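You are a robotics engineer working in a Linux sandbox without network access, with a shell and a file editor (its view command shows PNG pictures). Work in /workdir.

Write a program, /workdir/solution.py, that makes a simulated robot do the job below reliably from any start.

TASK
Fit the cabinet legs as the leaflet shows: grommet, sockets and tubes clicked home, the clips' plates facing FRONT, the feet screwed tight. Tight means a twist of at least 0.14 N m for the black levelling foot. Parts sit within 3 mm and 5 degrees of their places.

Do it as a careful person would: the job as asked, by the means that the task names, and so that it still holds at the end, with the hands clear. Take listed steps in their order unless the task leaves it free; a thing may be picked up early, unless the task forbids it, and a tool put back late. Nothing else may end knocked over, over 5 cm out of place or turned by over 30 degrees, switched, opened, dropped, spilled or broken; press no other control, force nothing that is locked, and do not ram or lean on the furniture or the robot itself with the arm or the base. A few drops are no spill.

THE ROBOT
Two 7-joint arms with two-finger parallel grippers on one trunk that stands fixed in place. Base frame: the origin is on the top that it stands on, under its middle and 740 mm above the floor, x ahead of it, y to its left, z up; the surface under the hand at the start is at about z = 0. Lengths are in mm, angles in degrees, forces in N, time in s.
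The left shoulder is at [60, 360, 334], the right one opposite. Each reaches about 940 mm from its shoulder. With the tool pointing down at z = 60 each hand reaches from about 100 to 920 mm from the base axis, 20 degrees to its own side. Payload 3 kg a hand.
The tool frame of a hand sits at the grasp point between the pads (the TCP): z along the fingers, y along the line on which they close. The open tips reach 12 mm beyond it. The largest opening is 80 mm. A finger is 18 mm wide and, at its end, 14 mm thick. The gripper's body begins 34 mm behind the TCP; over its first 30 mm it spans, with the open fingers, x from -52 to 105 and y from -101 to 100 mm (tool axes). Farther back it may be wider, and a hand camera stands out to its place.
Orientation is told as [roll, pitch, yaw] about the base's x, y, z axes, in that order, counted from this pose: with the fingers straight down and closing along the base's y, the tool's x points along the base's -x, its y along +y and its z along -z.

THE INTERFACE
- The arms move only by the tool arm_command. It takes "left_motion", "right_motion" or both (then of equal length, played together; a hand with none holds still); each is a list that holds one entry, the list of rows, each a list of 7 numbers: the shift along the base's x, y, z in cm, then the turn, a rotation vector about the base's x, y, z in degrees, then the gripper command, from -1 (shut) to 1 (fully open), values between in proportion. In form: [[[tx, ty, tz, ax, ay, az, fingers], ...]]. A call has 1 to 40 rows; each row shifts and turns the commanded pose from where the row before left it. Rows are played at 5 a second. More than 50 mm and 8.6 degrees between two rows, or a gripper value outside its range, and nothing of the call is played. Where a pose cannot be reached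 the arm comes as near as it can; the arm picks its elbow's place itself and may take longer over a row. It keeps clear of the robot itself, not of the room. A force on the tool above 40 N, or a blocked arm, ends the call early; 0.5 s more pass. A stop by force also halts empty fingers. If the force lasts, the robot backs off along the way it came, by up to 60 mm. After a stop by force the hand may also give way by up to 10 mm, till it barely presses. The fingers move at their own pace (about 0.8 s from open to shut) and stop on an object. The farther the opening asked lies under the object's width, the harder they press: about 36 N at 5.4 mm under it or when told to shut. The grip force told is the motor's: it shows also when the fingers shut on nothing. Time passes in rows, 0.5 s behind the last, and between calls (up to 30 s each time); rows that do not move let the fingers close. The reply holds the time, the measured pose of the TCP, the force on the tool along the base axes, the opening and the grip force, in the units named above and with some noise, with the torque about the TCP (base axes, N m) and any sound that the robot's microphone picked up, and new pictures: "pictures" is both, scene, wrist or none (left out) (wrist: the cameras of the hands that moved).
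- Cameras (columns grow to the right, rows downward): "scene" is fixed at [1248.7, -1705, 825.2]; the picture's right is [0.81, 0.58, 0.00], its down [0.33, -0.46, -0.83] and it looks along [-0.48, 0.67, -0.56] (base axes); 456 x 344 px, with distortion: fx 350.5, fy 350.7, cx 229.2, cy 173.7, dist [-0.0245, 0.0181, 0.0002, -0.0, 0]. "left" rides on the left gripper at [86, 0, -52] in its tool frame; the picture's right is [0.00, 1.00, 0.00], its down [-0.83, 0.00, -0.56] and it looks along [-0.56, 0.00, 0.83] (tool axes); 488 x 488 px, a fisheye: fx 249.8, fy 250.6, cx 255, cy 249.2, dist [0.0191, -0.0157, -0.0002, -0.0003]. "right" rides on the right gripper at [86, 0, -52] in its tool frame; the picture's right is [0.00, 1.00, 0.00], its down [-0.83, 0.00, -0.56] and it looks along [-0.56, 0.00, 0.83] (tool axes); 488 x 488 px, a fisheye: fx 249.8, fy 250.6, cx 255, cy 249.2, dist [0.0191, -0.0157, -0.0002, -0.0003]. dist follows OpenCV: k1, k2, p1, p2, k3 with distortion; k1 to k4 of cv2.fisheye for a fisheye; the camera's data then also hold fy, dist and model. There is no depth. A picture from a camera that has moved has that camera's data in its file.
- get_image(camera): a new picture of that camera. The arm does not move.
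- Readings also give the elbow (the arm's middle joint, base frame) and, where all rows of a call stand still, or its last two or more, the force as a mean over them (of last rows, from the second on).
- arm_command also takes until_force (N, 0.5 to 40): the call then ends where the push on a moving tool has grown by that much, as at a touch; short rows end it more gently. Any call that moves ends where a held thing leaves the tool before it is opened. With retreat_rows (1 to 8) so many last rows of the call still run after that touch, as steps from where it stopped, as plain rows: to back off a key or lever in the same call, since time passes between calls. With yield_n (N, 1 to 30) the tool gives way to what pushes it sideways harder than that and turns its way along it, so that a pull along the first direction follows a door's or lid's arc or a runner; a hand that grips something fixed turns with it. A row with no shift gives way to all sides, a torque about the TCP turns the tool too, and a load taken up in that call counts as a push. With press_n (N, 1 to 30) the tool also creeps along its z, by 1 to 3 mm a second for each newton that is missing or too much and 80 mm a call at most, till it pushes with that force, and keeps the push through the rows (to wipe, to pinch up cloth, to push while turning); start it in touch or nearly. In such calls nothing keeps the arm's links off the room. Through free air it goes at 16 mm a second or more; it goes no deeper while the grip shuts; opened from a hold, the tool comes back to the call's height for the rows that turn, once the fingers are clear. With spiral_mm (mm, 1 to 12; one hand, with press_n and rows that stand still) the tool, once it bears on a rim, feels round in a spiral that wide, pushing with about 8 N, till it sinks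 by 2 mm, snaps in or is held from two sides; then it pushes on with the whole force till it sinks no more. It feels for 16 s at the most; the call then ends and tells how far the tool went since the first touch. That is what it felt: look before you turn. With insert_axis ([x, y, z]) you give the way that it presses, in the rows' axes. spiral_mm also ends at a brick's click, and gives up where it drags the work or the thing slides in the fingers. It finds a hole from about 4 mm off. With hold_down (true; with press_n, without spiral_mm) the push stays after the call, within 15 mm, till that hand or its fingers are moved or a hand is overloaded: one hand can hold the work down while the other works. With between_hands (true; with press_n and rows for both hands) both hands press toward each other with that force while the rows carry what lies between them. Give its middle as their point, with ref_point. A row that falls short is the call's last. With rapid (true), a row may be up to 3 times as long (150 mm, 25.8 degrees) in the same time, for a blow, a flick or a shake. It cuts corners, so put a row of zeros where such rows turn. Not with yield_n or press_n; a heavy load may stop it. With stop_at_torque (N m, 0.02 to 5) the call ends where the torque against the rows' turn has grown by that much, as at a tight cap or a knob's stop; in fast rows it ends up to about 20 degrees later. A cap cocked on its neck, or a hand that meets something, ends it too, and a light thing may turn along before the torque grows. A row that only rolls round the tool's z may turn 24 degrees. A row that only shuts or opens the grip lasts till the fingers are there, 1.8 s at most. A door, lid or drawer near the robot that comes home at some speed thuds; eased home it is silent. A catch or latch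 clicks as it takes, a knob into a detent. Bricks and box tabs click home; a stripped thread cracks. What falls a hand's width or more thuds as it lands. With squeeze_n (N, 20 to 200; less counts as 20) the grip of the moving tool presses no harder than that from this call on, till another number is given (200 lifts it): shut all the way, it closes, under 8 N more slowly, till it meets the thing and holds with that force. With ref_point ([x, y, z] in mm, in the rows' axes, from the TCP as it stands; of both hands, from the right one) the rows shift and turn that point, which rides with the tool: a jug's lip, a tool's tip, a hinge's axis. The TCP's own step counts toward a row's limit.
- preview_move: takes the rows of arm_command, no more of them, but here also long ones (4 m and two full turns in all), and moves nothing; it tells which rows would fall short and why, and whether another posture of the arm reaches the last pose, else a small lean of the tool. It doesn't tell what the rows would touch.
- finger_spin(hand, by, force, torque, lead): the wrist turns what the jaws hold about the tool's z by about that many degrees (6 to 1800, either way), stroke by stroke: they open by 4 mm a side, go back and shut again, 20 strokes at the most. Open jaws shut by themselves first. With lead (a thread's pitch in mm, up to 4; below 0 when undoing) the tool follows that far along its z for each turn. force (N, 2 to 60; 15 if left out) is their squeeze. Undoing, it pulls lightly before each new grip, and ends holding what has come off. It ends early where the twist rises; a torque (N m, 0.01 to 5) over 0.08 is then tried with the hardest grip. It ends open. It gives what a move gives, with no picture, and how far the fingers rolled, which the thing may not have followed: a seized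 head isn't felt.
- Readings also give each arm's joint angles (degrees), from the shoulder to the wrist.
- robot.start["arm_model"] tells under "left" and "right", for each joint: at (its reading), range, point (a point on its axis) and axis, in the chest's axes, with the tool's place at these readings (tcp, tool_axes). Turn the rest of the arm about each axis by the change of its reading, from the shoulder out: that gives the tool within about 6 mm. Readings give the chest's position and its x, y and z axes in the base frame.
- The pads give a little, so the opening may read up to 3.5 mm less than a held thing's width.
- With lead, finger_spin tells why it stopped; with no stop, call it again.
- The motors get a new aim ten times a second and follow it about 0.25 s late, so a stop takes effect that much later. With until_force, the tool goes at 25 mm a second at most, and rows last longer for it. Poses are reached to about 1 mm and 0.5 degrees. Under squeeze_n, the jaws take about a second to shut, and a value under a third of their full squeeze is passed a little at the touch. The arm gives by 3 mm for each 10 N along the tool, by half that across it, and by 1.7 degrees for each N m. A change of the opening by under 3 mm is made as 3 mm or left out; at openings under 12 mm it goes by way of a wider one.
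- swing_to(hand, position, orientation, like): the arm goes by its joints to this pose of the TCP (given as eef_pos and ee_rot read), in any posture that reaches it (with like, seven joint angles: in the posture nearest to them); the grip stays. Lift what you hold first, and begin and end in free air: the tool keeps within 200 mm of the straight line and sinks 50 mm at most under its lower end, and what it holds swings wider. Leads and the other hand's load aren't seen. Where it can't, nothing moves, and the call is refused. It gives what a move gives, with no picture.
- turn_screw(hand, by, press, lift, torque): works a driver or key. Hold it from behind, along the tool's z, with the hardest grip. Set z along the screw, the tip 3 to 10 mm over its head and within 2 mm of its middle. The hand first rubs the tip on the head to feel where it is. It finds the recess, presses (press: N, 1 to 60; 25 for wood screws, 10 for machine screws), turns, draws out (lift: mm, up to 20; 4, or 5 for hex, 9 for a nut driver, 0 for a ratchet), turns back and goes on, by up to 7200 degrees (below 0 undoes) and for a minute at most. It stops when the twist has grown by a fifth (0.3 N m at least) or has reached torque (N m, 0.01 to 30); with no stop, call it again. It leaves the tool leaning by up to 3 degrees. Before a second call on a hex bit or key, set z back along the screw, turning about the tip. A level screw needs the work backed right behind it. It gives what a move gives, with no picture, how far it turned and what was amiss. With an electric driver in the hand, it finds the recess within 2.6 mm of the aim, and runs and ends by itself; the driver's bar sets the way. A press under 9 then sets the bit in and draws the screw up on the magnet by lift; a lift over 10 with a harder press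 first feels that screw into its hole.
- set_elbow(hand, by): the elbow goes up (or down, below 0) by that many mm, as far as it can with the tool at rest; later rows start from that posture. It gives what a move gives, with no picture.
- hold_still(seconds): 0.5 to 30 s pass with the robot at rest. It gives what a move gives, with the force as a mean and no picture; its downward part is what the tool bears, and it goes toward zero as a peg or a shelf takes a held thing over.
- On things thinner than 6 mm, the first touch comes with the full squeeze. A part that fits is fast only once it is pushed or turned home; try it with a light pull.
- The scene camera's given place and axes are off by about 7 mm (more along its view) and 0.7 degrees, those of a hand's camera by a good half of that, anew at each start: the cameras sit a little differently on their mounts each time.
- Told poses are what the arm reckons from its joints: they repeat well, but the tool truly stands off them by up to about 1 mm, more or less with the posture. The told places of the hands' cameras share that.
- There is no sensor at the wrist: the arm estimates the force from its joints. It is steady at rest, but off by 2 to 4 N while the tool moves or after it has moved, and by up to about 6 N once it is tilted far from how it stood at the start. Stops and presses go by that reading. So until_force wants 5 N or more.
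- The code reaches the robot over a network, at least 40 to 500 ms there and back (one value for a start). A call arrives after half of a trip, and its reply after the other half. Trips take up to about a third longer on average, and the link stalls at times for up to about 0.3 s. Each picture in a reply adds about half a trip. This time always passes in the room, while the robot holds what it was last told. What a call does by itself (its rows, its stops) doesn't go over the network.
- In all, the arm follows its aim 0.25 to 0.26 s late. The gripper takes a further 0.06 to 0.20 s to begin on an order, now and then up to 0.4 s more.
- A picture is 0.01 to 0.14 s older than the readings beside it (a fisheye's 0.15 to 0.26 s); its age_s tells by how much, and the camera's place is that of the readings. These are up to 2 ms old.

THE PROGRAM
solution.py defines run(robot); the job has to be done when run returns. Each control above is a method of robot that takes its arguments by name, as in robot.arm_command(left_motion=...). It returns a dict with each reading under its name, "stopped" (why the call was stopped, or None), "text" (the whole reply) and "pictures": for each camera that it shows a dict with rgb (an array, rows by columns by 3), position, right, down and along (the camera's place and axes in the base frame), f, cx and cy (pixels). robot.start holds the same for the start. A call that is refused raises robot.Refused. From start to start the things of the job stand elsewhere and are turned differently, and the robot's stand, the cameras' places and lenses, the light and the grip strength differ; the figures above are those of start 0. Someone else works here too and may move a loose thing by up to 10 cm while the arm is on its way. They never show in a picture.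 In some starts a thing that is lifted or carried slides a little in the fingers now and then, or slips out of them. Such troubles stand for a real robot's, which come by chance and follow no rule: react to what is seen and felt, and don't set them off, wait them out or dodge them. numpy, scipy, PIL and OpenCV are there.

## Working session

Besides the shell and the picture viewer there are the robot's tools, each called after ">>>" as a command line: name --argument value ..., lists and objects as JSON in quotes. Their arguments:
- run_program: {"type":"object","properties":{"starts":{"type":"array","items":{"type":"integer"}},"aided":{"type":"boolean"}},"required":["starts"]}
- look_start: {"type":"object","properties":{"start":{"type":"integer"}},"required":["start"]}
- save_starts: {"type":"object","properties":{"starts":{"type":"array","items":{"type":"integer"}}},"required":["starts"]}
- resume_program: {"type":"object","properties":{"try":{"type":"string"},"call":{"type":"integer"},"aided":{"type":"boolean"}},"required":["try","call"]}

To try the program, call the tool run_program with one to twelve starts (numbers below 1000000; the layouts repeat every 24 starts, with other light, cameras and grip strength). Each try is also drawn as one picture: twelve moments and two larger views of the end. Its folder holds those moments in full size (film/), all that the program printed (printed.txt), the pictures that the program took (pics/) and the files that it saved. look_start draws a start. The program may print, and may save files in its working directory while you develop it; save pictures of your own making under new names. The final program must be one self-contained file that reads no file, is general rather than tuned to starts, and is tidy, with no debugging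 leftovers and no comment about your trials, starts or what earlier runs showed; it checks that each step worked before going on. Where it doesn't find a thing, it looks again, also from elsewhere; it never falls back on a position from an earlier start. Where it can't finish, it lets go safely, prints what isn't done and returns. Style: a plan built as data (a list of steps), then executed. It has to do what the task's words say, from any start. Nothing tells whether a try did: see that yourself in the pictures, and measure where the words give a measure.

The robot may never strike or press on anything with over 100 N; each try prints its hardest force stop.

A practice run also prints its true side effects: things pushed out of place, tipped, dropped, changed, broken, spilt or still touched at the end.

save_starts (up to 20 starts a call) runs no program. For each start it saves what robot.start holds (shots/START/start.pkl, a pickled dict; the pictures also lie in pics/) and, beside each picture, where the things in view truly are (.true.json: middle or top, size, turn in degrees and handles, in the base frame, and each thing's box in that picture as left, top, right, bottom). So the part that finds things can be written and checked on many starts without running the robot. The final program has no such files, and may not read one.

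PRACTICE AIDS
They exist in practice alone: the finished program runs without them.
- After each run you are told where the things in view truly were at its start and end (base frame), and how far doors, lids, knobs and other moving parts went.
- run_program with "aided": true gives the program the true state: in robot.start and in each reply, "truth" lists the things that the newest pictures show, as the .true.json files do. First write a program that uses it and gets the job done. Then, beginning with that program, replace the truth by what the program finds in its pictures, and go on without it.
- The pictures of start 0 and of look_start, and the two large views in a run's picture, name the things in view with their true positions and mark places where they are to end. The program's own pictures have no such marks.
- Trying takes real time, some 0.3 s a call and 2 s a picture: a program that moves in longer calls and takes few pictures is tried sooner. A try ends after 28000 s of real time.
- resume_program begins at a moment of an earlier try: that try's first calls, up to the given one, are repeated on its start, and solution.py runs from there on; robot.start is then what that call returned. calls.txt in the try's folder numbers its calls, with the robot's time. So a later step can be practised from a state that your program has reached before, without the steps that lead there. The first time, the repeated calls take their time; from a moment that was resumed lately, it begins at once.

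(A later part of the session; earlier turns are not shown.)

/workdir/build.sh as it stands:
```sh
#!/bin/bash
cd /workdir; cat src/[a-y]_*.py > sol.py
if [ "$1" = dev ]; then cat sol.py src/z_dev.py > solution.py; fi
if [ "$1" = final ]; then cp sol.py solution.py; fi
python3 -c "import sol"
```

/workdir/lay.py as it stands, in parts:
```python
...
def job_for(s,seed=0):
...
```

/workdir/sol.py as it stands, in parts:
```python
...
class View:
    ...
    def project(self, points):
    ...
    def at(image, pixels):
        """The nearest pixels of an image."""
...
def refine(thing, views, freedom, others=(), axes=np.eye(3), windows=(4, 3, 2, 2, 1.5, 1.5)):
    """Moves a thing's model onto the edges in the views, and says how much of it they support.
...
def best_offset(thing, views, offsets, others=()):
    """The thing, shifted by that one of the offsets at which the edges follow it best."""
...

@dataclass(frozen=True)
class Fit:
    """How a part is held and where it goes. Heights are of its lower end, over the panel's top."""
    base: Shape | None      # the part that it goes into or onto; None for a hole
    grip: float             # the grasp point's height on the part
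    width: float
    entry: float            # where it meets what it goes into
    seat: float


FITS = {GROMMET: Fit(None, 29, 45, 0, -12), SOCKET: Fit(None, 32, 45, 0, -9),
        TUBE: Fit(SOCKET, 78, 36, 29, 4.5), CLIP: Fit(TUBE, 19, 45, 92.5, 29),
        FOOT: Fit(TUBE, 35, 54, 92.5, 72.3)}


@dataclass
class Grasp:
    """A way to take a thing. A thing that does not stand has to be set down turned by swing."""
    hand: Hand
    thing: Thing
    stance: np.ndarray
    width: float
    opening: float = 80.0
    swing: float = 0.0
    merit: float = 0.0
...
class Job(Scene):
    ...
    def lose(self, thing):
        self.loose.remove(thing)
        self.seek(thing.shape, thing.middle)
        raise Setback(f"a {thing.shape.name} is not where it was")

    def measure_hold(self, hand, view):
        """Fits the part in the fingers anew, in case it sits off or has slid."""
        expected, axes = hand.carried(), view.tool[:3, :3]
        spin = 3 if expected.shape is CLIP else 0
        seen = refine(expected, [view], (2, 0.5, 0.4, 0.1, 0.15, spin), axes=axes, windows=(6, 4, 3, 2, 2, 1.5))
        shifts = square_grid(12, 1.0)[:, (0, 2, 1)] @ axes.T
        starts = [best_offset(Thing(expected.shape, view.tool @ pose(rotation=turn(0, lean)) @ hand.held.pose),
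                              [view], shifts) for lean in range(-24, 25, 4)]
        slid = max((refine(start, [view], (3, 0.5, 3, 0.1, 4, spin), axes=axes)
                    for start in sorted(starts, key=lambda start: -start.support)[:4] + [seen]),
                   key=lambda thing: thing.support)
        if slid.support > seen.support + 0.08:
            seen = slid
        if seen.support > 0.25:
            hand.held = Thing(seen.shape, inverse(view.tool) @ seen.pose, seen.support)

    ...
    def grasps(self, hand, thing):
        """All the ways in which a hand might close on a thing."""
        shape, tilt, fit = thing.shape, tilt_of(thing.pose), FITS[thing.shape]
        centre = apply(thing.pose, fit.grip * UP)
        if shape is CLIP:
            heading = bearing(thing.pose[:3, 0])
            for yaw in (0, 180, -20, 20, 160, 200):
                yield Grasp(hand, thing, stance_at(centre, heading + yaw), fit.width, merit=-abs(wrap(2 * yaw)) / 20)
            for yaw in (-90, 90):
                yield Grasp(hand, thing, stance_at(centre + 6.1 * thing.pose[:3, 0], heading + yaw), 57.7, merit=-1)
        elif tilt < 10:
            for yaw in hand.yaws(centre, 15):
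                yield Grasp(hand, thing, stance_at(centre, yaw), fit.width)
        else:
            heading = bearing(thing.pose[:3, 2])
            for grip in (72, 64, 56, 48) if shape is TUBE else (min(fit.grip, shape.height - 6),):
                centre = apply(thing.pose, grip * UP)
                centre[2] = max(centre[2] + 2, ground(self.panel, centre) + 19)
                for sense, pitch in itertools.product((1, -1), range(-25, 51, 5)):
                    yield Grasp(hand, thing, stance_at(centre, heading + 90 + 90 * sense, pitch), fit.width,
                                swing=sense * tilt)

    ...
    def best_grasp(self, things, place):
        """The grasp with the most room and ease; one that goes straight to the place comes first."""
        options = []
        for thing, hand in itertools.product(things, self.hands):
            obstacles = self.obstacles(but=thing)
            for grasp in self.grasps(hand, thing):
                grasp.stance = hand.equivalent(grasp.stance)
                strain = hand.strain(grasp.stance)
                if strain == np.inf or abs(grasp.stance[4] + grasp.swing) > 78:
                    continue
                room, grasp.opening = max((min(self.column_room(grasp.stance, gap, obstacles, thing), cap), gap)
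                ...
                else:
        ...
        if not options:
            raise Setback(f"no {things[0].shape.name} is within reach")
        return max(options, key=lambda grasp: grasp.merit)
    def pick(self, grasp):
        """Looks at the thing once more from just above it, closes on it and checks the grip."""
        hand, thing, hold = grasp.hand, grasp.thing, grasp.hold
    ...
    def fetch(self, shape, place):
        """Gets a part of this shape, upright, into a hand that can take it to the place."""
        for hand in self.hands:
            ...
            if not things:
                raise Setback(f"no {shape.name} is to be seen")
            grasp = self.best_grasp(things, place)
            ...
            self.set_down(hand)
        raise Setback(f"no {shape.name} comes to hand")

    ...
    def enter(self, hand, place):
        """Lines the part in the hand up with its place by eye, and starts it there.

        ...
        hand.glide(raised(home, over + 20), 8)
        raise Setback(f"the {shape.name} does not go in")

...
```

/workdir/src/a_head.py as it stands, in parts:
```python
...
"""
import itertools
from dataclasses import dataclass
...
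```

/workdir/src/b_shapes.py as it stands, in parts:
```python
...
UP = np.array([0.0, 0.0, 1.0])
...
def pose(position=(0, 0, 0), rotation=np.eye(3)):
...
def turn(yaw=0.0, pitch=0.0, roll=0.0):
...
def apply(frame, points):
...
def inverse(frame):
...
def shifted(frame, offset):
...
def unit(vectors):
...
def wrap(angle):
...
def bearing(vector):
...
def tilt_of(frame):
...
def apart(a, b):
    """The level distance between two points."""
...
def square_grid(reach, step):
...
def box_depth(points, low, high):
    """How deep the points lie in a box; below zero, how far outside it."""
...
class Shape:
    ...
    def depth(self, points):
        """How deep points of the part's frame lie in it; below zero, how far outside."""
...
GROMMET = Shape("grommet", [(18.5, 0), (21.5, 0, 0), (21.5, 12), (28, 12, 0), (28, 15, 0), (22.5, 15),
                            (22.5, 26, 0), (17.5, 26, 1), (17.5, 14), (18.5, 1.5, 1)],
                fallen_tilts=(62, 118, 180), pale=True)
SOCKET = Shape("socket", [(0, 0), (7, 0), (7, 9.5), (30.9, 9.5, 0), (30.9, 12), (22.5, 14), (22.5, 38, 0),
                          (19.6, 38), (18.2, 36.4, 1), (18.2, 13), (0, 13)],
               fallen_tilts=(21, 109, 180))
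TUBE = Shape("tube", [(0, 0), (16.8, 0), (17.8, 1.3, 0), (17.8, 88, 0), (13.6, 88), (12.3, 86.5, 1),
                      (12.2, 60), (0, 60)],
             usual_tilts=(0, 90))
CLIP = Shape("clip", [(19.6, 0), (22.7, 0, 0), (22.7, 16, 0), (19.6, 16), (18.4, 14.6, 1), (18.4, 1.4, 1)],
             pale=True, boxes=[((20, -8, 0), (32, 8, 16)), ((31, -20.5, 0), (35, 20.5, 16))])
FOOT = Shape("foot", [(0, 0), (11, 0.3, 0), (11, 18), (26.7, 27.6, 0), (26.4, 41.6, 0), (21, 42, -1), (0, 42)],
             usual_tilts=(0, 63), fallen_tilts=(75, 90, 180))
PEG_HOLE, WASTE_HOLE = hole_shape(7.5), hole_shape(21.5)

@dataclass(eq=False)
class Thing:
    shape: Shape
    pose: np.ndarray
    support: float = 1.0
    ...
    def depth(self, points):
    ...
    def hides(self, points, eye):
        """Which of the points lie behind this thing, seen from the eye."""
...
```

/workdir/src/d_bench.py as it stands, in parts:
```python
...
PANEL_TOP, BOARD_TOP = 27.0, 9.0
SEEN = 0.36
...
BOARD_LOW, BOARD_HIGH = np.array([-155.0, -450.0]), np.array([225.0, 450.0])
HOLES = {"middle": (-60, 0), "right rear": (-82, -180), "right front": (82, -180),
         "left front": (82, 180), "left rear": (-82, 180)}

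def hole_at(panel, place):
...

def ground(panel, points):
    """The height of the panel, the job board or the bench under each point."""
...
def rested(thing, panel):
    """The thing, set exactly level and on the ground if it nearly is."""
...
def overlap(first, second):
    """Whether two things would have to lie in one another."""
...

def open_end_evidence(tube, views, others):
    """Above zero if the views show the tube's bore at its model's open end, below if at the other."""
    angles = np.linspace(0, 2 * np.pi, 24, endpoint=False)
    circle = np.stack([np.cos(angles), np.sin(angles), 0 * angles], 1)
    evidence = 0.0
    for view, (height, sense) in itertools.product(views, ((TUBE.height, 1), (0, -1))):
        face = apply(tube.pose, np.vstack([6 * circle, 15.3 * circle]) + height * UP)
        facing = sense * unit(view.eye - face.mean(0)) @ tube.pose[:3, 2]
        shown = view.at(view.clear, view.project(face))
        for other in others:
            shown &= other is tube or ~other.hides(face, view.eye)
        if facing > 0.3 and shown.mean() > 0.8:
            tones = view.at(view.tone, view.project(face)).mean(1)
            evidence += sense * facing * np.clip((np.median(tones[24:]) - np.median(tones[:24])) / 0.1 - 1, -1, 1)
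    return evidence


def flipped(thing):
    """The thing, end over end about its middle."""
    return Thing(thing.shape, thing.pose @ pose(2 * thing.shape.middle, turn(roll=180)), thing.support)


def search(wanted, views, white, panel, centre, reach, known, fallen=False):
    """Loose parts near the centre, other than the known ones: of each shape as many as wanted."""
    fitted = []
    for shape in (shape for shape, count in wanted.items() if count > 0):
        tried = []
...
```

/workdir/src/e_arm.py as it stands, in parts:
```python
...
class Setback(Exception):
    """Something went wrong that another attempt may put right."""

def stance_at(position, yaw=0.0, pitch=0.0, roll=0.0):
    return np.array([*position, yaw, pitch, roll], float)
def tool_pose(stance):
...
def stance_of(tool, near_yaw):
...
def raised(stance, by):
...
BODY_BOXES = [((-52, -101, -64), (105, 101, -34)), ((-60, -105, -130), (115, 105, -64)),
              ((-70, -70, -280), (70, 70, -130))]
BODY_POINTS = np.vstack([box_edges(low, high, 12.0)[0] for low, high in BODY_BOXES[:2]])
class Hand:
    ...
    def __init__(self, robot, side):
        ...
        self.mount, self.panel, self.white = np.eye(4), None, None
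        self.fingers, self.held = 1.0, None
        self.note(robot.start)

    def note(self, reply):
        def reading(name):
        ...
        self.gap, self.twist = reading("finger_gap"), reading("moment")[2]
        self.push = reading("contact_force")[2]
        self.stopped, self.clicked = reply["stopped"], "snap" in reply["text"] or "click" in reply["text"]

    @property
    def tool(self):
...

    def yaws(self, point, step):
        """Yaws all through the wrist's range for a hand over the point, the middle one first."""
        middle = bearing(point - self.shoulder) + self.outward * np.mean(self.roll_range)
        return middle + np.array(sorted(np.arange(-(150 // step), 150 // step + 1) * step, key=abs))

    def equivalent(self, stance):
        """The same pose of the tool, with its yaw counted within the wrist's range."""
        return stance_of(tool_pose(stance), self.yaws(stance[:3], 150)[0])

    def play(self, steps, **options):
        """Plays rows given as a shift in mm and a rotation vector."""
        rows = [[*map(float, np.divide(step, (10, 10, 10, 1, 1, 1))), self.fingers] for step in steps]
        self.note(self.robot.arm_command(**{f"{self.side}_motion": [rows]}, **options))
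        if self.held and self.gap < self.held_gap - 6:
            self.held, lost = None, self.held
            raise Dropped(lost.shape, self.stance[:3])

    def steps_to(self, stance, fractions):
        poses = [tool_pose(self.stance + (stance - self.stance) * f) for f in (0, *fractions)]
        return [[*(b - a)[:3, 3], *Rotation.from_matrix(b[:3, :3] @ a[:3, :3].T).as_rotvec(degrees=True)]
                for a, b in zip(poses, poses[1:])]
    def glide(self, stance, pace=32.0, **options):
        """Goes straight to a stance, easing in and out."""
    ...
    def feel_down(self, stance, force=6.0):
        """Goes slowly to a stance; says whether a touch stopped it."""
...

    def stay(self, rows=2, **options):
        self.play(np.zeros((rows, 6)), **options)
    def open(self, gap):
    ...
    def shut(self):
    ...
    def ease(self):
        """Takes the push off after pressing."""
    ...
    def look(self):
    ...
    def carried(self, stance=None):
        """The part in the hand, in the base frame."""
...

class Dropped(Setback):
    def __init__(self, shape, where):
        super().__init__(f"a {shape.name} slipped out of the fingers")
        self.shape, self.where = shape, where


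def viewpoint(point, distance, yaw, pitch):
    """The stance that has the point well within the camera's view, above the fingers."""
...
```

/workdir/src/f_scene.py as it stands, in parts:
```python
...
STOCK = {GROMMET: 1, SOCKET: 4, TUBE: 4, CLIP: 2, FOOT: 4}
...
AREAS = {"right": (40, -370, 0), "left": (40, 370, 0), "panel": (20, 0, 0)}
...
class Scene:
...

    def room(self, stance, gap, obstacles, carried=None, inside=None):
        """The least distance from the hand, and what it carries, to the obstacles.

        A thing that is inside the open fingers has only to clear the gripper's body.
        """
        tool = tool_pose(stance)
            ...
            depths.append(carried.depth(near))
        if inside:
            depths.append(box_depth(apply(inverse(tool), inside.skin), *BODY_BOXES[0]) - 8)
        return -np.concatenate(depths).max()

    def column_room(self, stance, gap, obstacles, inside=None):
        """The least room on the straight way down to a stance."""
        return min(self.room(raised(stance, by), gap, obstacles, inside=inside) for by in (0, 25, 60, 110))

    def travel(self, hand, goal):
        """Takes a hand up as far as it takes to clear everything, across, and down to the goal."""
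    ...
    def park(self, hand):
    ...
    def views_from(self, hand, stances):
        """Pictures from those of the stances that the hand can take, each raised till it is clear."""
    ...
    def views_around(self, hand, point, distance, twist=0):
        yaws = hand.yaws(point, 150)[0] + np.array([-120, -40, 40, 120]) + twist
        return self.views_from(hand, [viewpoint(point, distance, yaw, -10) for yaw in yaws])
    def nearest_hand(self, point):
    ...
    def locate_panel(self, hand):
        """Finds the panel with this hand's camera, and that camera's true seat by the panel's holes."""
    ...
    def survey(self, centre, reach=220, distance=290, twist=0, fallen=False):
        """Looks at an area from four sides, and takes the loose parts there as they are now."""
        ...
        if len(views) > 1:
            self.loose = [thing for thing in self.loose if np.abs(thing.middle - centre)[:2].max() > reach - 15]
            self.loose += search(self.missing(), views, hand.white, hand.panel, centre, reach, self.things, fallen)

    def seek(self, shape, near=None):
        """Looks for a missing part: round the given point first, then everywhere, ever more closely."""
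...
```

```bash
cd /workdir && grep -v '^  #\|found' runs/015_start6/log.txt | tail -32 | sed 's/  */ /g' | cut -c1-150; grep -oh "heard[^']*\|\['[^]]*\]" runs/015_start*/log.txt runs/016*/log.txt | sed 's/[-0-9.]\+/N/g' | cut -c1-110 | sort | uniq -c | sort -rn | head -20
```

```text
HOLD tube [496.5 109.4 95.1] tilt 3.9 sup 1.00 ERR [-3.5 -0.6 0.1] ttilt 1 sup 0.64 shift [ 1.5 -0.2 4. ]
GRASP left [501.1 111. 105. -74.5 0. 0. ] open 58 swing 0 merit 16.0
REFIND tube [507.2 113.8 70.7] tilt 0.0 sup 0.63 ERR [ 0.2 0.8 -0.3] ttilt 0 moved [ 6.1 2.8 -0.3]
HOLD tube [563.1 290.7 150.1] tilt 0.3 sup 1.00 ERR [ 0.1 -0.3 -0.9] ttilt 0 sup 0.67 shift [-0.9 -0.1 0.1]
REFIND socket [561.1 290.7 36.9] tilt 0.0 sup 0.66 ERR [0.1 0.7 0.9] ttilt 0 moved [-1.4 -0.2 -0.1]
REFIND tube [561.6 290.2 74. ] tilt 0.0 sup 0.67 ERR [ 0.6 0.2 -1. ] ttilt 0 moved [-0.9 -0.7 -1.5]
STEP click_in tube left rear at call 268
SURVEY [ 521. -259.2 27. ]
SURVEY [520.3 480.8 27. ]
SURVEY [500.6 110.8 27. ]
GRASP left [496.4 37.9 47. -99.1 -15. 0. ] open 58 swing 90 merit -19.4
INSPECT tube [492.1 9.5 45. ] tilt 90.0 sup 0.64 ERR [ 0.1 -0.5 0. ] ttilt 90 heading -99
GRASP left [487.7 -18.1 47. -99.1 15. 0. ] open 58 swing -90 merit -116.3
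REFIND tube [493. 11.8 45.1] tilt 90.0 sup 0.38 ERR [1. 1.8 0.1] ttilt 90 moved [0.9 2.3 0.1]
SURVEY [493. 11.8 27. ]
SETBACK a tube is not where it was
STEP click_in tube left rear at call 317
GRASP left [487.9 -17. 47. -99.2 15. 0. ] open 58 swing -90 merit -116.6
SURVEY [492.4 10.6 27. ]
SETBACK a tube is not where it was
STEP click_in tube left rear at call 348
GRASP left [496.6 36.9 47. -99.1 -15. 0. ] open 58 swing 90 merit -19.4
INSPECT tube [492.2 9.5 45. ] tilt 90.0 sup 0.56 ERR [ 0.2 -0.5 0. ] ttilt 90 heading -99
GRASP left [487.7 -18.2 47. -99.1 15. 0. ] open 58 swing -90 merit -116.3
REFIND tube [493. 12.2 45. ] tilt 90.0 sup 0.39 ERR [ 1. 2.2 -0. ] ttilt 90 moved [ 0.8 2.7 -0. ]
SURVEY [493. 12.2 27. ]
SETBACK a tube is not where it was
STEP click_in tube left rear at call 372
GRASP left [487.7 -17. 47. -99.3 15. -0. ] open 58 swing -90 merit -116.7
SURVEY [492.3 10.7 27. ]
SETBACK a tube is not where it was
END 403 calls 105 pics 1584 s real 76 cpu
     31 ['heard: snap']
      4 ['the right tool went since the first touch: [N, N, N]
      2 ['the left tool went since the first touch: [N, N, N]
```

```bash
cd /workdir && cp -r src src_015 && rm exp.py && python3 - <<'E'
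import re
def sub(path,a,b,count=1):
    s=open(path).read(); assert a in s,(path,a); open(path,'w').write(s.replace(a,b,count))
# shapes
p='src/b_shapes.py'
sub(p,"fallen_tilts=(62, 118, 180), pale=True","fallen_tilts=(25, 62, 118, 155, 180), pale=True")
sub(p,"fallen_tilts=(21, 109, 180))","fallen_tilts=(21, 40, 95, 109, 160, 180))")
sub(p,"usual_tilts=(0, 90))","usual_tilts=(0, 90), fallen_tilts=(15, 75, 105, 180))")
sub(p,"fallen_tilts=(75, 90, 180))","fallen_tilts=(20, 78, 90, 160, 180))")
sub(p,'''

@dataclass(eq=False)
class Thing:''','''

@dataclass(frozen=True)
class Fit:
    """How a part is handled and where it goes."""
    base: Shape | None      # the part that it goes into or onto; None for a hole
    entry: float            # the height of its lower end over the panel as it meets that
    seat: float             # the same when it is home
    grips: tuple            # (height on the part, width) of the grip as it stands, then of others
    releases: tuple         # the tilts in which it may be set down


FITS = {
    GROMMET: Fit(None, 0, -12, ((29, 45), (13.5, 56)), (0, 80)),
    SOCKET: Fit(None, 0, -9.6, ((32, 45), (11, 62)), (0, 21, 109)),
    TUBE: Fit(SOCKET, 28.4, 4, ((78, 36), *((height, 36) for height in (72, 64, 54, 44, 32, 18))), (0, 90)),
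    CLIP: Fit(TUBE, 92, 28.4, ((20, 45),), (0,)),
    FOOT: Fit(TUBE, 92, 72, ((35, 54),), (0, 62, 85)),
}
THREAD_PITCH, THREAD_TURN, TIGHT = 3.0, 3 * 360.0, 0.14


@dataclass(eq=False)
class Thing:''')
# bench
p='src/d_bench.py'
sub(p,'''def ground(panel, points):''','''def seated(panel, shape, place):
    """A part as it is when it is home."""
    return Thing(shape, hole_at(panel, place).pose @ pose(FITS[shape].seat * UP))


def ground(panel, points):''')
s=open(p).read()
a=s.index('def open_end_evidence'); b=s.index('def flipped')
s=s[:a]+'''def open_end_evidence(tube, views, others):
    """Above zero if the views show the tube's bore at its model's open end, below if at the other."""
    angles = np.linspace(0, 2 * np.pi, 24, endpoint=False)
    circle = np.stack([np.cos(angles), np.sin(angles), 0 * angles], 1)
    evidence = 0.0
    for view, (height, sense) in itertools.product(views, ((TUBE.height, 1), (0, -1))):
        face = apply(tube.pose, np.vstack([7 * circle, 15.3 * circle]) + height * UP)
        facing = sense * unit(view.eye - face.mean(0)) @ tube.pose[:3, 2]
        shown = view.at(view.clear, view.project(face))
        for other in others:
            if not overlap(other, tube):
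                shown &= ~other.hides(face, view.eye)
        bore, wall = shown.reshape(2, -1)
        if facing > 0.35 and min(bore.mean(), wall.mean()) > 0.3:
            tones = view.at(view.tone, view.project(face)).mean(1).reshape(2, -1)
            darker = np.median(tones[1, wall]) - np.median(tones[0, bore])
            evidence += sense * facing * shown.mean() * np.clip(darker / 0.1 - 1, -1, 1)
    return evidence


'''+s[b:]
s=s.replace('''def search(wanted, views, white, panel, centre, reach, known, fallen=False):
    """Loose parts near the centre, other than the known ones: of each shape as many as wanted."""
    fitted = []
''','''def search(wanted, views, white, panel, centre, reach, known, earlier=(), fallen=False):
    """Loose parts near the centre, other than the known ones: of each shape as many as wanted."""
    fitted = [refine(best_offset(thing, views, square_grid(6, 1.5)), views, (4, 4, 3, 6, 6, 6)) for thing in earlier]
''')
open(p,'w').write(s)
# arm
p='src/e_arm.py'
sub(p,'''def stance_at(position''','''class Lost(Setback):
    """A part is not where it was taken to be."""

    def __init__(self, message, shape, where):
        super().__init__(message)
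        self.shape, self.where = shape, where


def stance_at(position''')
sub(p,'''class Dropped(Setback):
    def __init__(self, shape, where):
        super().__init__(f"a {shape.name} slipped out of the fingers")
        self.shape, self.where = shape, where


''','''def lean_of(hold):
    """By how much a hand has to pitch for the part that it holds to stand upright."""
    return bearing((-hold[2, 2], hold[0, 2]))


def resting_stance(held, spot, yaw, tilt):
    """The stance in which a held part rests on a spot, at this tilt."""
    lean = lean_of(held.pose)
    stance = stance_at((0, 0, 0), yaw, lean - np.sign(lean) * tilt)
    placed = Thing(held.shape, tool_pose(stance) @ held.pose)
    return stance + stance_at(np.subtract(spot, (*placed.middle[:2], placed.skin[:, 2].min())))


''')
sub(p,'''        self.note(self.robot.arm_command(**{f"{self.side}_motion": [rows]}, **options))
        if self.held and self.gap < self.held_gap - 6:
            self.held, lost = None, self.held
            raise Dropped(lost.shape, self.stance[:3])
''','''        try:
            self.note(self.robot.arm_command(**{f"{self.side}_motion": [rows]}, **options))
        except self.robot.Refused as refusal:
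            raise Setback(f"the {self.side} arm refused a move: {refusal}") from refusal
        if self.held and self.gap < self.held_gap - 6:
            self.held, shape = None, self.held.shape
            raise Lost(f"a {shape.name} slipped out of the fingers", shape, self.stance[:3])
''')
sub(p,'''        self.stopped, self.clicked = reply["stopped"], "snap" in reply["text"] or "click" in reply["text"]
''','''        self.stopped = reply["stopped"]
        self.clicked |= "snap" in reply["text"] or "click" in reply["text"]
''')
sub(p,"self.fingers, self.held = 1.0, None\n","self.fingers, self.held, self.held_gap, self.clicked = 1.0, None, 0.0, False\n")
sub(p,'''        self.push = reading("contact_force")[2]\n''','')
sub(p,'''    def yaws(self, point, step):
        """Yaws all through the wrist's range for a hand over the point, the middle one first."""
        middle = bearing(point - self.shoulder) + self.outward * np.mean(self.roll_range)
        return middle + np.array(sorted(np.arange(-(150 // step), 150 // step + 1) * step, key=abs))

    def equivalent(self, stance):
        """The same pose of the tool, with its yaw counted within the wrist's range."""
        return stance_of(tool_pose(stance), self.yaws(stance[:3], 150)[0])
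''','''    def easy_yaw(self, point):
        """The yaw in the middle of the wrist's range, for a hand over the point."""
        return bearing(point - self.shoulder) + self.outward * np.mean(self.roll_range)

    def yaws(self, point):
        """Yaws all through the wrist's range, for a hand over the point."""
        return self.easy_yaw(point) + np.arange(-135, 136, 15)

    def nearest_yaw(self, point, yaw, further=0.0):
        """Of the yaws that a hand over the point can take, the nearest to one, or to further on from it."""
        easy = self.easy_yaw(point)
        return easy + np.clip(wrap(yaw - easy) + further, -130, 130)

    def equivalent(self, stance):
        """The same pose of the tool, with its yaw counted within the wrist's range."""
        return stance_of(tool_pose(stance), self.easy_yaw(stance[:3]))
''')
sub(p,'''    def stay(self, rows=2''','''    def roll(self, by, **options):
        """Turns about the tool's axis, anticlockwise as seen from above; gives how far it went."""
        count, before = int(abs(by) // 20) + 1, self.stance[3]
        self.play([(0, 0, 0, *(-self.tool[:3, 2] * by / count))] * count, **options)
        if self.stopped:
            raise Setback(f"the {self.side} hand was stopped: {self.stopped}")
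        return self.stance[3] - before

    def stay(self, rows=2''')
# scene
p='src/f_scene.py'
sub(p,'''    def room(self, stance, gap, obstacles, carried=None, inside=None):
        """The least distance from the hand, and what it carries, to the obstacles.

        A thing that is inside the open fingers has only to clear the gripper's body.
        """''','''    def room(self, stance, gap, obstacles, carried=None):
        """The least distance from the hand, and what it carries, to the obstacles."""''')
sub(p,'''        if inside:
            depths.append(box_depth(apply(inverse(tool), inside.skin), *BODY_BOXES[0]) - 8)
''','')
sub(p,"def column_room(self, stance, gap, obstacles, inside=None):","def column_room(self, stance, gap, obstacles):")
sub(p,"gap, obstacles, inside=inside) for by","gap, obstacles) for by")
sub(p,"yaws = hand.yaws(point, 150)[0] + np","yaws = hand.easy_yaw(point) + np")
sub(p,'''            self.loose = [thing for thing in self.loose if np.abs(thing.middle - centre)[:2].max() > reach - 15]
            self.loose += search(self.missing(), views, hand.white, hand.panel, centre, reach, self.things, fallen)
''','''            earlier = [thing for thing in self.loose if np.abs(thing.middle - centre)[:2].max() < reach - 15]
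            self.loose = [thing for thing in self.loose if thing not in earlier]
            self.loose += search(self.missing(), views, hand.white, hand.panel, centre, reach,
                                 self.things, earlier, fallen)
''')
E
cat > src/g_job.py <<'E'


# ---------------------------------------------------------------------------- taking parts

@dataclass
class Grasp:
    """A way to take a thing, and the tilt in which it is then set down (None: it goes to its place)."""
    hand: Hand
    thing: Thing
    stance: np.ndarray
    width: float
    merit: float = 0.0
    opening: float = 80.0
    release: float | None = None

    @property
    def held(self):
        return Thing(self.thing.shape, inverse(tool_pose(self.stance)) @ self.thing.pose)


class Handling(Scene):
    """Gets parts into a hand, the right way up."""

    def refind(self, thing, views, reach, freedom, also=()):
        """Fits a thing anew in the views, within reach of where it was."""
        others = [other for other in self.things if other.shape is not thing.shape or not overlap(other, thing)]
        others += also
        return refine(best_offset(thing, views, square_grid(reach, 1.0), others), views, freedom, others)

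    def lose(self, thing):
        self.loose.remove(thing)
        raise Lost(f"a {thing.shape.name} is not where it was", thing.shape, thing.middle)

    def inspect(self, thing):
        """Looks closely at a thing that does not stand: at both its ends and from its sides."""
        hand, heading = self.nearest_hand(thing.middle), bearing(thing.pose[:3, 2])
        outward = turn(heading)[:, 0] * (thing.shape.height / 2 + 10)
        for distance, pitch, aside in ((120, -20, 0), (150, -30, 30), (150, -30, -30)):
            views = self.views_from(hand, [
                viewpoint(thing.middle + end * outward, distance + 40 * (end == 0),
                          hand.nearest_yaw(thing.middle, heading + yaw + aside), pitch)
                for end, yaw in ((-1, 0), (0, 90), (1, 180), (0, 270))])
            if len(views) < 2:
                continue
            seen = self.refind(thing, views, 14, (3, 3, 3, 8, 8, 8))
            seen = self.refind(seen, views, 2, (3, 3, 3, 8, 8, 8))
            if seen.support < SEEN:
                self.lose(thing)
            evidence = open_end_evidence(seen, views, self.things) if thing.shape is TUBE else 1.0
            thing.pose = rested(seen if evidence >= 0 else flipped(seen), self.panel).pose
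            if abs(evidence) > 0.25:
                return

    def measure_hold(self, hand, view):
        """Fits the part in the fingers anew, in case it sits off or has slid."""
        expected, axes = hand.carried(), view.tool[:3, :3]
        spin = 3 if expected.shape is CLIP else 0
        seen = refine(expected, [view], (2, 0.5, 0.4, 0.1, 0.15, spin), axes=axes, windows=(6, 4, 3, 2, 2, 1.5))
        shifts = square_grid(12, 1.0)[:, (0, 2, 1)] @ axes.T
        starts = [best_offset(Thing(expected.shape, view.tool @ pose(rotation=turn(0, lean)) @ hand.held.pose),
                              [view], shifts) for lean in range(-24, 25, 4)]
        slid = max((refine(start, [view], (3, 0.5, 3, 0.1, 4, spin), axes=axes)
                    for start in sorted(starts, key=lambda start: -start.support)[:4] + [seen]),
                   key=lambda thing: thing.support)
        if slid.support > seen.support + 0.08:
            seen = slid
        if seen.support > 0.25:
            hand.held = Thing(seen.shape, inverse(view.tool) @ seen.pose, seen.support)

    def grasps(self, hand, thing):
        """All the ways in which a hand might close on a thing."""
        tilt, grips = tilt_of(thing.pose), FITS[thing.shape].grips
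        centre, width = apply(thing.pose, grips[0][0] * UP), grips[0][1]
        if thing.shape is CLIP:
            heading = bearing(thing.pose[:3, 0])
            for yaw in (0, 180, -20, 20, 160, 200):
                yield Grasp(hand, thing, stance_at(centre, heading + yaw), width, -abs(wrap(2 * yaw)) / 20)
            for yaw in (-90, 90):
                yield Grasp(hand, thing, stance_at(centre + 6.1 * thing.pose[:3, 0], heading + yaw), 57.7, -1)
        elif tilt < 10:
            for yaw in hand.yaws(centre):
                yield Grasp(hand, thing, stance_at(centre, yaw), width)
        else:
            yaws = bearing(thing.pose[:3, 2]) + np.arange(0, 360, 180 if tilt < 170 else 30)
            for (grip, width), yaw, pitch in itertools.product(grips, yaws, range(-30, 61, 5)):
                centre = apply(thing.pose, min(grip, thing.shape.height - 6) * UP)
                centre[2] = max(centre[2] + 1, ground(self.panel, centre) + 18)
                yield Grasp(hand, thing, stance_at(centre, yaw, pitch), width)

    def placings(self, hand, held, place):
        """The stances in which a hand has a part, held like this, home in a place."""
        target = seated(hand.panel, held.shape, place).pose
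        if held.shape is CLIP:
            target = target @ pose(rotation=turn(PLATE_LEAD))
        stance = hand.equivalent(stance_of(target @ inverse(held.pose), 0))
        spins = (0,) if held.shape is CLIP else hand.yaws(target[:3, 3]) - stance[3]
        stances = [stance_of(target @ pose(rotation=turn(spin)) @ inverse(held.pose), stance[3] + spin)
                   for spin in spins]
        return [stance for stance in stances if hand.strain(stance) < np.inf]

    def way_on(self, grasp, place):
        """The trouble of going on from a grasp, and the tilt in which to set the part down, if at all."""
        held, tilt = grasp.held, tilt_of(grasp.thing.pose)
        lean, fit = abs(lean_of(held.pose)), FITS[held.shape]
        high = inverse(held.pose)[2, 3] > fit.grips[0][0] - 10
        if high and lean < (18 if held.shape is FOOT else 10):
            stances = self.placings(grasp.hand, held, place)
            if stances:
                return min(map(grasp.hand.strain, stances)) + lean / 2, None
        ways = [(np.inf, None)]
        for release in fit.releases:
            stance = resting_stance(held, (0, 0, 0), 0, release)
            clearance = apply(tool_pose(stance), BODY_POINTS)[:, 2].min()
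            if release < tilt + 10 and abs(stance[4]) < 79 and clearance > -12:
                stays_fallen = release > max(0, tilt - 20)
                ways.append((15 + 10 * (tilt > 10) + release / 5 + 15 * stays_fallen
                             + max(0, 10 - clearance) / 2 + abs(stance[4]) / 20, release))
        return min(ways, key=lambda way: way[0])

    def best_grasp(self, things, place):
        """The grasp with the most room and the least trouble."""
        options = []
        for thing, hand in itertools.product(things, self.hands):
            obstacles, skin = self.obstacles(but=thing), thing.skin
            across = abs(apply(inverse(self.panel), thing.middle)[1])
            for grasp in self.grasps(hand, thing):
                grasp.stance = hand.equivalent(grasp.stance)
                strain = hand.strain(grasp.stance)
                if strain == np.inf or self.room(grasp.stance, grasp.width + 4, skin) < 1:
                    continue
                trouble, grasp.release = self.way_on(grasp, place)
                if trouble < np.inf:
                    room, grasp.opening = max((min(self.column_room(grasp.stance, gap, obstacles), cap), gap)
                                              for gap, cap in ((min(80, grasp.width + 22), 16), (grasp.width + 10, 7)))
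                    grasp.merit += (room - 8 * max(0, 5 - room) - strain - trouble
                                    - across / 60 - 2 * (hand is not self.busy))
                    options.append(grasp)
        if not options:
            raise Setback(f"no {things[0].shape.name} is within reach")
        return max(options, key=lambda grasp: grasp.merit)

    def pick(self, grasp):
        """Looks at the thing once more from just above it, closes on it and checks the grip."""
        hand, thing, planned = grasp.hand, grasp.thing, grasp.held.pose
        turning = 5 if thing.shape is CLIP or tilt_of(thing.pose) > 10 else 0
        self.travel(hand, raised(grasp.stance, thing.skin[:, 2].max() + 36 - grasp.stance[2]))
        hand.open(grasp.opening)
        views = [hand.look()]
        seen = self.refind(thing, views, 6, (3, 3, 0.2, 0, 0, turning))
        if seen.support < SEEN:
            self.lose(thing)
        thing.pose = seen.pose
        if thing.shape is TUBE and open_end_evidence(thing, views, self.things) < -0.3:
            thing.pose = flipped(thing).pose
            raise Setback("a tube is the other way round")
        stance = stance_of(thing.pose @ inverse(planned), grasp.stance[3])
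        hand.glide(raised(stance, hand.stance[2] - stance[2] - 8))
        if hand.feel_down(stance) and hand.stance[2] > stance[2] + 3:
            self.lose(thing)
        hand.shut()
        if abs(hand.gap - grasp.width) > 3.5:
            self.lose(thing)
        self.loose.remove(thing)
        hold = inverse(hand.tool) @ thing.pose
        hold[1, 3] = planned[1, 3]
        hand.held = Thing(thing.shape, hold)
        hand.glide(raised(hand.stance, 14), 6)

    def set_down(self, hand, tilt):
        """Puts the part in the hand on a free spot of the panel, where both hands can take it."""
        obstacles, options = self.obstacles(), []
        for x, y in itertools.product((-20, 20, 60, 100), (-80, -40, 0, 40, 80)):
            spot = apply(hand.panel, (x, y, 0))
            for yaw in hand.yaws(spot):
                stance = resting_stance(hand.held, spot, yaw, tilt)
                if hand.strain(stance) < np.inf:
                    free = -hand.carried(stance).depth(obstacles).max()
                    room = min(self.column_room(stance, 80, obstacles), free - 15, 25)
                    crosswise = abs(np.sin(np.radians(yaw))) * (tilt > 0)
                    options.append((room - 2 * hand.strain(stance) - np.hypot(x - 20, y) / 30 - 10 * crosswise,
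                                    spot, stance))
        if not options:
            raise Setback(f"there is nowhere to set the {hand.held.shape.name} down")
        _, spot, stance = max(options, key=lambda option: option[0])
        self.travel(hand, raised(stance, 30))
        self.measure_hold(hand, hand.look())
        stance = resting_stance(hand.held, spot, stance[3], tilt)
        lowest = raised(stance, max(-4, 2 - self.room(stance, 80, np.empty((0, 3)))))
        hand.glide(raised(lowest, 16))
        hand.feel_down(lowest, 5)
        thing = rested(hand.carried(), self.panel)
        hand.open(hand.gap + 20)
        hand.glide(raised(hand.stance, thing.skin[:, 2].max() + 30 - hand.stance[2]), 12)
        if tilt in thing.shape.usual_tilts:
            self.loose.append(thing)
        else:
            self.seek(thing.shape, thing.middle)

    def fetch(self, shape, place):
        """Gets a part of this shape, upright, into a hand that can take it to the place."""
        hand = self.busy
        for _ in range(6):
            if hand.held:
                return hand
            if not any(thing.shape is shape for thing in self.loose):
                self.seek(shape)
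            things = [thing for thing in self.loose if thing.shape is shape]
            if not things:
                raise Setback(f"no {shape.name} is to be seen")
            grasp = self.best_grasp(things, place)
            if tilt_of(grasp.thing.pose) > 10:
                self.inspect(grasp.thing)
                grasp = self.best_grasp([grasp.thing], place)
            hand = grasp.hand
            self.pick(grasp)
            if grasp.release is not None:
                self.set_down(hand, grasp.release)
        raise Setback(f"no {shape.name} comes to hand")


# ---------------------------------------------------------------------------- fitting parts

# A leg turns in its hole once the twist on its foot is more than friction holds. Pressing the foot
# down raises that twist, and a clip's plate is set this far ahead, to be drawn square at the last.
PLATE_LEAD = 2.8


class Job(Handling):
    """The steps of the plan. Each may be called again after a setback."""

    def __init__(self, robot):
        super().__init__(robot)
        self.thread_start, self.turned, self.press = {}, {}, 25.0

    def find_panel(self):
        for hand in self.hands:
            self.locate_panel(hand)

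    def find_parts(self):
        for side in ("left", "right"):
            self.survey(apply(self.panel, AREAS[side]))
        for shape in STOCK:
            self.seek(shape)

    def click_in(self, shape, place):
        hand = self.fetch(shape, place)
        self.enter(hand, place)
        for force in (22, 27, 30):
            if not hand.clicked:
                hand.stay(12, press_n=force)
        hand.ease()
        if not hand.clicked:
            raise Setback(f"the {shape.name} does not click")
        self.let_go(hand, shape, place)

    def slip_on(self, shape, place):
        if (shape, place) not in self.fitted:
            hand = self.fetch(shape, place)
            self.enter(hand, place)
            self.let_go(hand, shape, place)

    def face_front(self, shape, place):
        """Turns the leg by its tube till the clip's plate faces the front."""
        hand, clip = self.busy, self.fitted[shape, place]
        grip = apply(seated(hand.panel, TUBE, place).pose, FITS[TUBE].grips[0][0] * UP)
        for _ in range(4):
            stance = stance_at(grip, hand.nearest_yaw(grip, 180 + bearing(clip.pose[:3, 0])))
            self.travel(hand, raised(stance, 40))
            hand.open(56)
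            if abs(self.plate_facing(hand, place, reach=20) - PLATE_LEAD) < 1:
                return
            hand.glide(stance, 10)
            hand.shut()
            self.turn_leg(hand, place, PLATE_LEAD)
            hand.open(56)
        raise Setback("the clip's plate does not stay facing the front")

    def start_thread(self, shape, place):
        hand = self.fetch(shape, place)
        self.enter(hand, place)
        start = hand.carried().pose[:3, 3]
        expected = seated(hand.panel, shape, place).pose[2, 3] + THREAD_PITCH * THREAD_TURN / 360
        if abs(start[2] - expected) > 4:
            raise Setback("the foot does not meet its thread")
        self.thread_start[place], self.turned[place] = np.array([*start[:2], expected]), 0.0
        self.fitted[shape, place] = Thing(shape, pose(self.thread_start[place]))
        hand.open(66)

    def run_down(self, shape, place):
        """Screws the foot nearly home under a light press, and looks that it has gone down."""
        hand = self.busy
        while self.turned[place] < THREAD_TURN - 75:
            stroke = min(205, THREAD_TURN - 70 - self.turned[place])
            self.regrip(hand, place, hand.easy_yaw(self.thread_start[place]) + stroke / 2)
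            self.screw(hand, place, stroke, 7)
        hand.open(66)
        hand.glide(raised(hand.stance, 25))
        foot = self.fitted[shape, place]
        behind = (self.sight_in_place(foot, [hand.look()]).pose - foot.pose)[2, 3]
        if behind > 4:
            self.turned[place] -= min(self.turned[place], (behind - 1.5) / THREAD_PITCH * 360)
            raise Setback("the foot has not followed its thread")

    def tighten(self, shape, place):
        hand = self.busy
        if (CLIP, place) in self.fitted:
            self.tighten_by_eye(hand, place)
        else:
            self.tighten_by_feel(hand, place)
        self.let_go(hand, shape, place)

    def clear_hands(self):
        for hand in sorted(self.hands, key=lambda hand: hand is not self.busy):
            self.park(hand)

    def enter(self, hand, place):
        """Lines the part in the hand up with its place by eye, and starts it there."""
        shape, obstacles = hand.held.shape, self.obstacles()
        fit = FITS[shape]
        over, stances = fit.entry - fit.seat, self.placings(hand, hand.held, place)
        if not stances:
            raise Setback(f"the {shape.name} cannot be brought to its place as it is held")
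        stance = min(stances, key=lambda s: hand.strain(s) + abs(s[3] - hand.stance[3]) / 90
                     - min(10, self.room(raised(s, over), hand.gap, obstacles)))
        target = hand.carried(stance).pose
        self.travel(hand, raised(stance, over + 50))
        view = hand.look()
        self.measure_hold(hand, view)
        base = seated(hand.panel, fit.base, place) if fit.base else hole_at(hand.panel, place)
        wobble = 1.5 if fit.base is TUBE else 0
        seen = self.refind(base, [view], 3, (2, 2, 0.2, wobble, wobble, 0), [hand.carried()])
        if seen.support > 0.3:
            target = shifted(target, apply(seen.pose - base.pose, base.shape.height * UP) * (1, 1, 0))
        home = stance_of(target @ inverse(hand.held.pose), stance[3])
        if shape is not CLIP:
            home = stance_of(target @ pose(rotation=turn(stance[3] - home[3])) @ inverse(hand.held.pose), stance[3])
        hand.glide(raised(home, over + 8), 15)
        hand.glide(raised(home, over + 5))
        hand.clicked = False
        lowest = raised(home, -1)
        lowest[2] = max(lowest[2], PANEL_TOP + fit.entry - 30.5)
        for radius in (3, 5, None):
            if not hand.feel_down(lowest) or hand.stance[2] < home[2] + over - 4:
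                return
            if radius:
                hand.stay(2, press_n=9, spiral_mm=radius, insert_axis=[0, 0, -1])
                if hand.clicked:
                    return
                hand.ease()
        raise Setback(f"the {shape.name} does not go in")

    def sight_in_place(self, thing, views, turns=(0,)):
        """Fits a part that is in or on its place, however high it sits there."""
        others = [other for other in self.things if other.shape is not thing.shape or not overlap(other, thing)]
        offsets = (square_grid(2, 1.0)[:, None] + np.arange(-2, 22)[:, None] * UP).reshape(-1, 3)
        rough = max((best_offset(Thing(thing.shape, thing.pose @ pose(rotation=turn(yaw))), views, offsets, others)
                     for yaw in turns), key=lambda rough: rough.support)
        return refine(rough, views, (1.5, 1.5, 3, 1, 1, 5 * (thing.shape is CLIP)), others)

    def look_round_place(self, hand, shape, place):
        home = seated(hand.panel, shape, place)
        views = self.views_around(hand, home.middle, 180)
        return self.sight_in_place(home, views, range(0, 360, 8) if shape is CLIP else (0,))

    def let_go(self, hand, shape, place):
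        """Leaves the part in its place, and looks that it sits there."""
        def is_home(seen):
            return seen.support > SEEN and apart(seen.middle, home.middle) < 4 and seen.middle[2] < home.middle[2] + 2.5

        hand.open(hand.gap + 14)
        home = self.fitted[shape, place] = seated(hand.panel, shape, place)
        top = max(home.skin[:, 2].max(), PANEL_TOP + FITS[shape].entry)
        hand.glide(raised(hand.stance, top + 40 - hand.stance[2]), 12)
        if not is_home(self.sight_in_place(home, [hand.look()], range(-12, 13, 4) if shape is CLIP else (0,))):
            seen = self.look_round_place(hand, shape, place)
            if not is_home(seen):
                if shape is FOOT:
                    raise Setback("the foot is not home")
                del self.fitted[shape, place]
                raise Lost(f"the {shape.name} does not sit in its place", shape, home.middle)
            if shape is CLIP:
                home.pose = seen.pose

    def plate_facing(self, hand, place, reach=0):
        """How far the clip's plate is turned from the front, as the hand's camera sees it."""
        clip, views = self.fitted[CLIP, place], [hand.look()]
        if reach:
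            seen = self.sight_in_place(clip, views, range(-reach, reach + 1, 3))
        else:
            seen = refine(clip, views, (1.5, 1.5, 1, 0, 0, 5), self.things, windows=(6, 4, 3, 2, 2, 1.5))
        if seen.support < 0.3:
            raise Setback("the clip's plate is not to be seen")
        clip.pose = seen.pose
        return wrap(bearing(seen.pose[:3, 0]) - bearing(hand.panel[:3, 0]))

    def turn_leg(self, hand, place, facing):
        """Turns the leg that the hand grips, without pressing, till its clip's plate faces this way."""
        for _ in range(5):
            error = facing - self.plate_facing(hand, place, reach=9)
            by = hand.nearest_yaw(hand.stance[:3], hand.stance[3], error) - hand.stance[3]
            if abs(by) < 0.5:
                return
            clip = self.fitted[CLIP, place]
            clip.pose = clip.pose @ pose(rotation=turn(hand.roll(by)))

    def regrip(self, hand, place, yaw):
        """Opens on the foot, turns back to a yaw and takes the foot again."""
        grip, width = FITS[FOOT].grips[0]
        stance = stance_at(self.fitted[FOOT, place].pose[:3, 3] + (grip - 1) * UP, yaw)
        hand.open(width + 12)
        if abs(hand.stance[4]) > 3 or hand.stance[2] > stance[2] + 10:
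            hand.glide(stance_at(stance[:3] + (hand.stance[2] - stance[2]) * UP, hand.stance[3]))
        hand.roll(yaw - hand.stance[3])
        hand.glide(stance, 12)
        hand.shut()
        if abs(hand.gap - width) > 3.5:
            raise Setback("the fingers do not close on the foot")

    def screw(self, hand, place, by, press):
        """Turns the foot clockwise under a press; gives how far it went."""
        went = -hand.roll(-by, press_n=press)
        self.turned[place] += went
        sunk = min(self.turned[place], THREAD_TURN) / 360 * THREAD_PITCH
        self.fitted[FOOT, place].pose = pose(self.thread_start[place] - sunk * UP)
        return went

    def tighten_by_feel(self, hand, place):
        """Screws on till the twist, taken as a mean over some steps, has risen well past the mark."""
        twists = []
        for _ in range(3):
            self.regrip(hand, place, hand.easy_yaw(self.thread_start[place]) + 100)
            hand.stay(4, press_n=self.press)
            for _ in range(28):
                self.screw(hand, place, 7, self.press)
                twists.append((self.turned[place], hand.twist))
                free = [twist for turned, twist in twists if turned < THREAD_TURN - 10] or [0.0]
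                loaded = [twist for turned, twist in twists if turned > THREAD_TURN + 4][-12:]
                if len(loaded) >= 8 and np.mean(loaded) - np.mean(free) > 1.25 * TIGHT:
                    hand.ease()
                    return
                if len(loaded) == 12:
                    self.press = 30.0
            hand.ease()
        raise Setback("the foot does not come tight")

    def tighten_by_eye(self, hand, place):
        """Screws on in small steps, under the same press, till the leg begins to turn along."""
        centre = self.thread_start[place]
        self.regrip(hand, place, hand.nearest_yaw(centre, 180, 70))
        hand.stay(4, press_n=self.press)
        if self.turned[place] < THREAD_TURN - 35:
            self.screw(hand, place, THREAD_TURN - 30 - self.turned[place], self.press)
        first = facing = self.plate_facing(hand, place, reach=9)
        while True:
            if hand.stance[3] < hand.nearest_yaw(centre, 180, -70):
                raise Setback("the foot is not tight yet")
            went = self.screw(hand, place, 2 if abs(self.turned[place] - THREAD_TURN - 5) < 13 else 4, self.press)
            before, facing = facing, self.plate_facing(hand, place)
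            if before - facing > max(0.9, went / 2) and first - facing > 2:
                break
        hand.ease()
        if abs(self.plate_facing(hand, place)) > 3:
            self.regrip(hand, place, hand.stance[3])
            self.turn_leg(hand, place, 0)

    def recover(self, setback, shape=None, place=None):
        """Backs off after a setback, and finds out how things stand."""
        hand = self.busy
        if not hand.held:
            hand.open(max(hand.gap + 14, 66))
        hand.glide(raised(hand.stance, 30), 6)
        if hand.held or (shape, place) in self.fitted or shape is None:
            return
        where = setback.where if isinstance(setback, Lost) else hand.stance[:3]
        if self.missing()[shape] and apart(where, hole_at(self.panel, place).middle) < 25:
            seen = self.look_round_place(hand, shape, place)
            if seen.support > 0.45 and shape is CLIP and seen.middle[2] < seated(self.panel, CLIP, place).middle[2] + 8:
                self.fitted[shape, place] = seen
                return
            if seen.support > 0.45:
                self.loose.append(seen)
                return
        self.survey(np.array([*where[:2], PANEL_TOP]), 150, 240, fallen=True)
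        for missing in STOCK:
            self.seek(missing)

    def give_up(self):
        """Puts down what a hand still holds, and takes the hands away."""
        hand = self.busy
        with contextlib.suppress(Setback):
            if hand.held:
                hand.glide(raised(hand.stance, 30), 6)
                self.set_down(hand, 0 if abs(lean_of(hand.held.pose)) < 45 else FITS[hand.held.shape].releases[-1])
        with contextlib.suppress(Setback):
            hand.open(80)
            hand.glide(raised(hand.stance, 40), 10)
            self.clear_hands()


# ---------------------------------------------------------------------------- the plan

ATTEMPTS = 7
PLAN = [
    (Job.find_panel,),
    (Job.find_parts,),
    (Job.click_in, GROMMET, "middle"),
    *[(Job.click_in, SOCKET, place) for place in ("left front", "left rear", "right front", "right rear")],
    *[(Job.click_in, TUBE, place) for place in ("right rear", "right front", "left front", "left rear")],
    *[(action, CLIP, place) for place in ("left front", "right front") for action in (Job.slip_on, Job.face_front)],
    *[(action, FOOT, place) for place in ("right rear", "left rear", "right front", "left front")
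      for action in (Job.start_thread, Job.run_down, Job.tighten)],
    (Job.clear_hands,),
]


def describe(step):
    action, *arguments = step
    return ", ".join([action.__name__.replace("_", " "), *(getattr(item, "name", item) for item in arguments)])


def carry_out(job, step):
    """Tries a step, putting things right between the attempts; says whether it worked."""
    action, *arguments = step
    setback = None
    for _ in range(ATTEMPTS):
        try:
            if setback:
                job.recover(setback, *arguments)
            action(job, *arguments)
            return True
        except Setback as trouble:
            print(f"{describe(step)}: {trouble}")
            setback = trouble
    return False


def run(robot):
    job = Job(robot)
    for index, step in enumerate(PLAN):
        if not carry_out(job, step):
            job.give_up()
            print("Not done:", "; ".join(map(describe, PLAN[index:])))
            return
    print("All four legs are fitted.")
E
sed -i 's/^import itertools/import contextlib\nimport itertools/' src/a_head.py && ./build.sh && cat > t_plan.py <<'E'
from lay import *
from multiprocessing import Pool
def one(a):
    s,seed=a; j=job_for(s,seed); out=[]; j.busy=j.hands[0]
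    for shape,places in ((GROMMET,['middle']),(SOCKET,["left front", "left rear", "right front", "right rear"]),(TUBE,["right rear", "right front", "left front", "left rear"]),(CLIP,["left front", "right front"]),(FOOT,["right rear", "left rear", "right front", "left front"])):
        for pl in places:
            try: g=j.best_grasp([t for t in j.loose if t.shape is shape],pl)
            except Setback as e: out.append('NONE'); continue
            room=j.column_room(g.stance,g.opening,j.obstacles(but=g.thing))
            if g.release is not None or room<6 or g.stance[4]: out.append(f"{shape.name[0]}{g.hand.side[0]} p{g.stance[4]:.0f}>{g.release} g{inverse(g.held.pose)[2,3]:.0f} r{room:.0f}")
            j.loose.remove(g.thing); j.fitted[shape,pl]=seated(j.panel,shape,pl); j.busy=g.hand
    return f"{s}: "+' | '.join(out)
if __name__=='__main__':
    t=time.time()
    with Pool(2) as p:
        for r in p.map(one,[(s,0) for s in range(24)]): print(r)
    print(time.time()-t)
E
OMP_NUM_THREADS=1 OPENBLAS_NUM_THREADS=1 python3 t_plan.py
```

```text
0: tl p-15>0 g44 r5 | tl p20>0 g78 r13
1: tl p35>0 g64 r14 | tl p10>90 g44 r21 | fl p50>None g35 r5 | fl p45>None g36 r6
2: fl p45>None g35 r15
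3: tl p5>90 g44 r18 | tl p10>90 g78 r36 | fl p45>None g35 r15
4: tr p-15>0 g78 r7 | tl p30>90 g32 r22
5: tl p5>90 g18 r15 | fl p50>None g35 r10
6: tl p-15>0 g78 r9 | tl p15>90 g44 r18
7: tl p40>0 g78 r21 | tr p20>90 g18 r16
8: tl p-15>0 g64 r6 | tl p15>90 g18 r15
9: tr p0>90 g78 r13 | tr p40>0 g64 r8 | tr p35>0 g78 r17 | tr p5>90 g18 r9 | fl p0>0 g35 r19
10: tl p35>0 g78 r12 | fl p-15>0 g35 r25
11: tl p15>90 g44 r23 | tr p20>90 g18 r16 | fl p45>None g36 r6
12: 
13: tl p0>90 g72 r9 | tl p5>90 g44 r15 | tr p5>90 g18 r9 | fl p45>None g36 r15 | fl p45>None g35 r6
14: tl p45>0 g78 r15 | tr p20>0 g78 r16
15: tr p-15>0 g54 r6
16: tr p35>0 g78 r17 | tr p35>0 g78 r15
17: tr p5>90 g54 r17 | fl p0>0 g35 r18
18: fl p45>None g35 r15
19: tl p10>90 g44 r16
20: tl p10>90 g32 r21 | cr p0>0 g20 r36 | fl p45>None g35 r15
21: tl p40>0 g78 r21 | tl p5>90 g32 r7 | tl p-15>90 g18 r20
22: 
23: tl p45>0 g78 r15 | tl p-20>90 g18 r17 | tl p0>90 g54 r11
141.31382060050964
```

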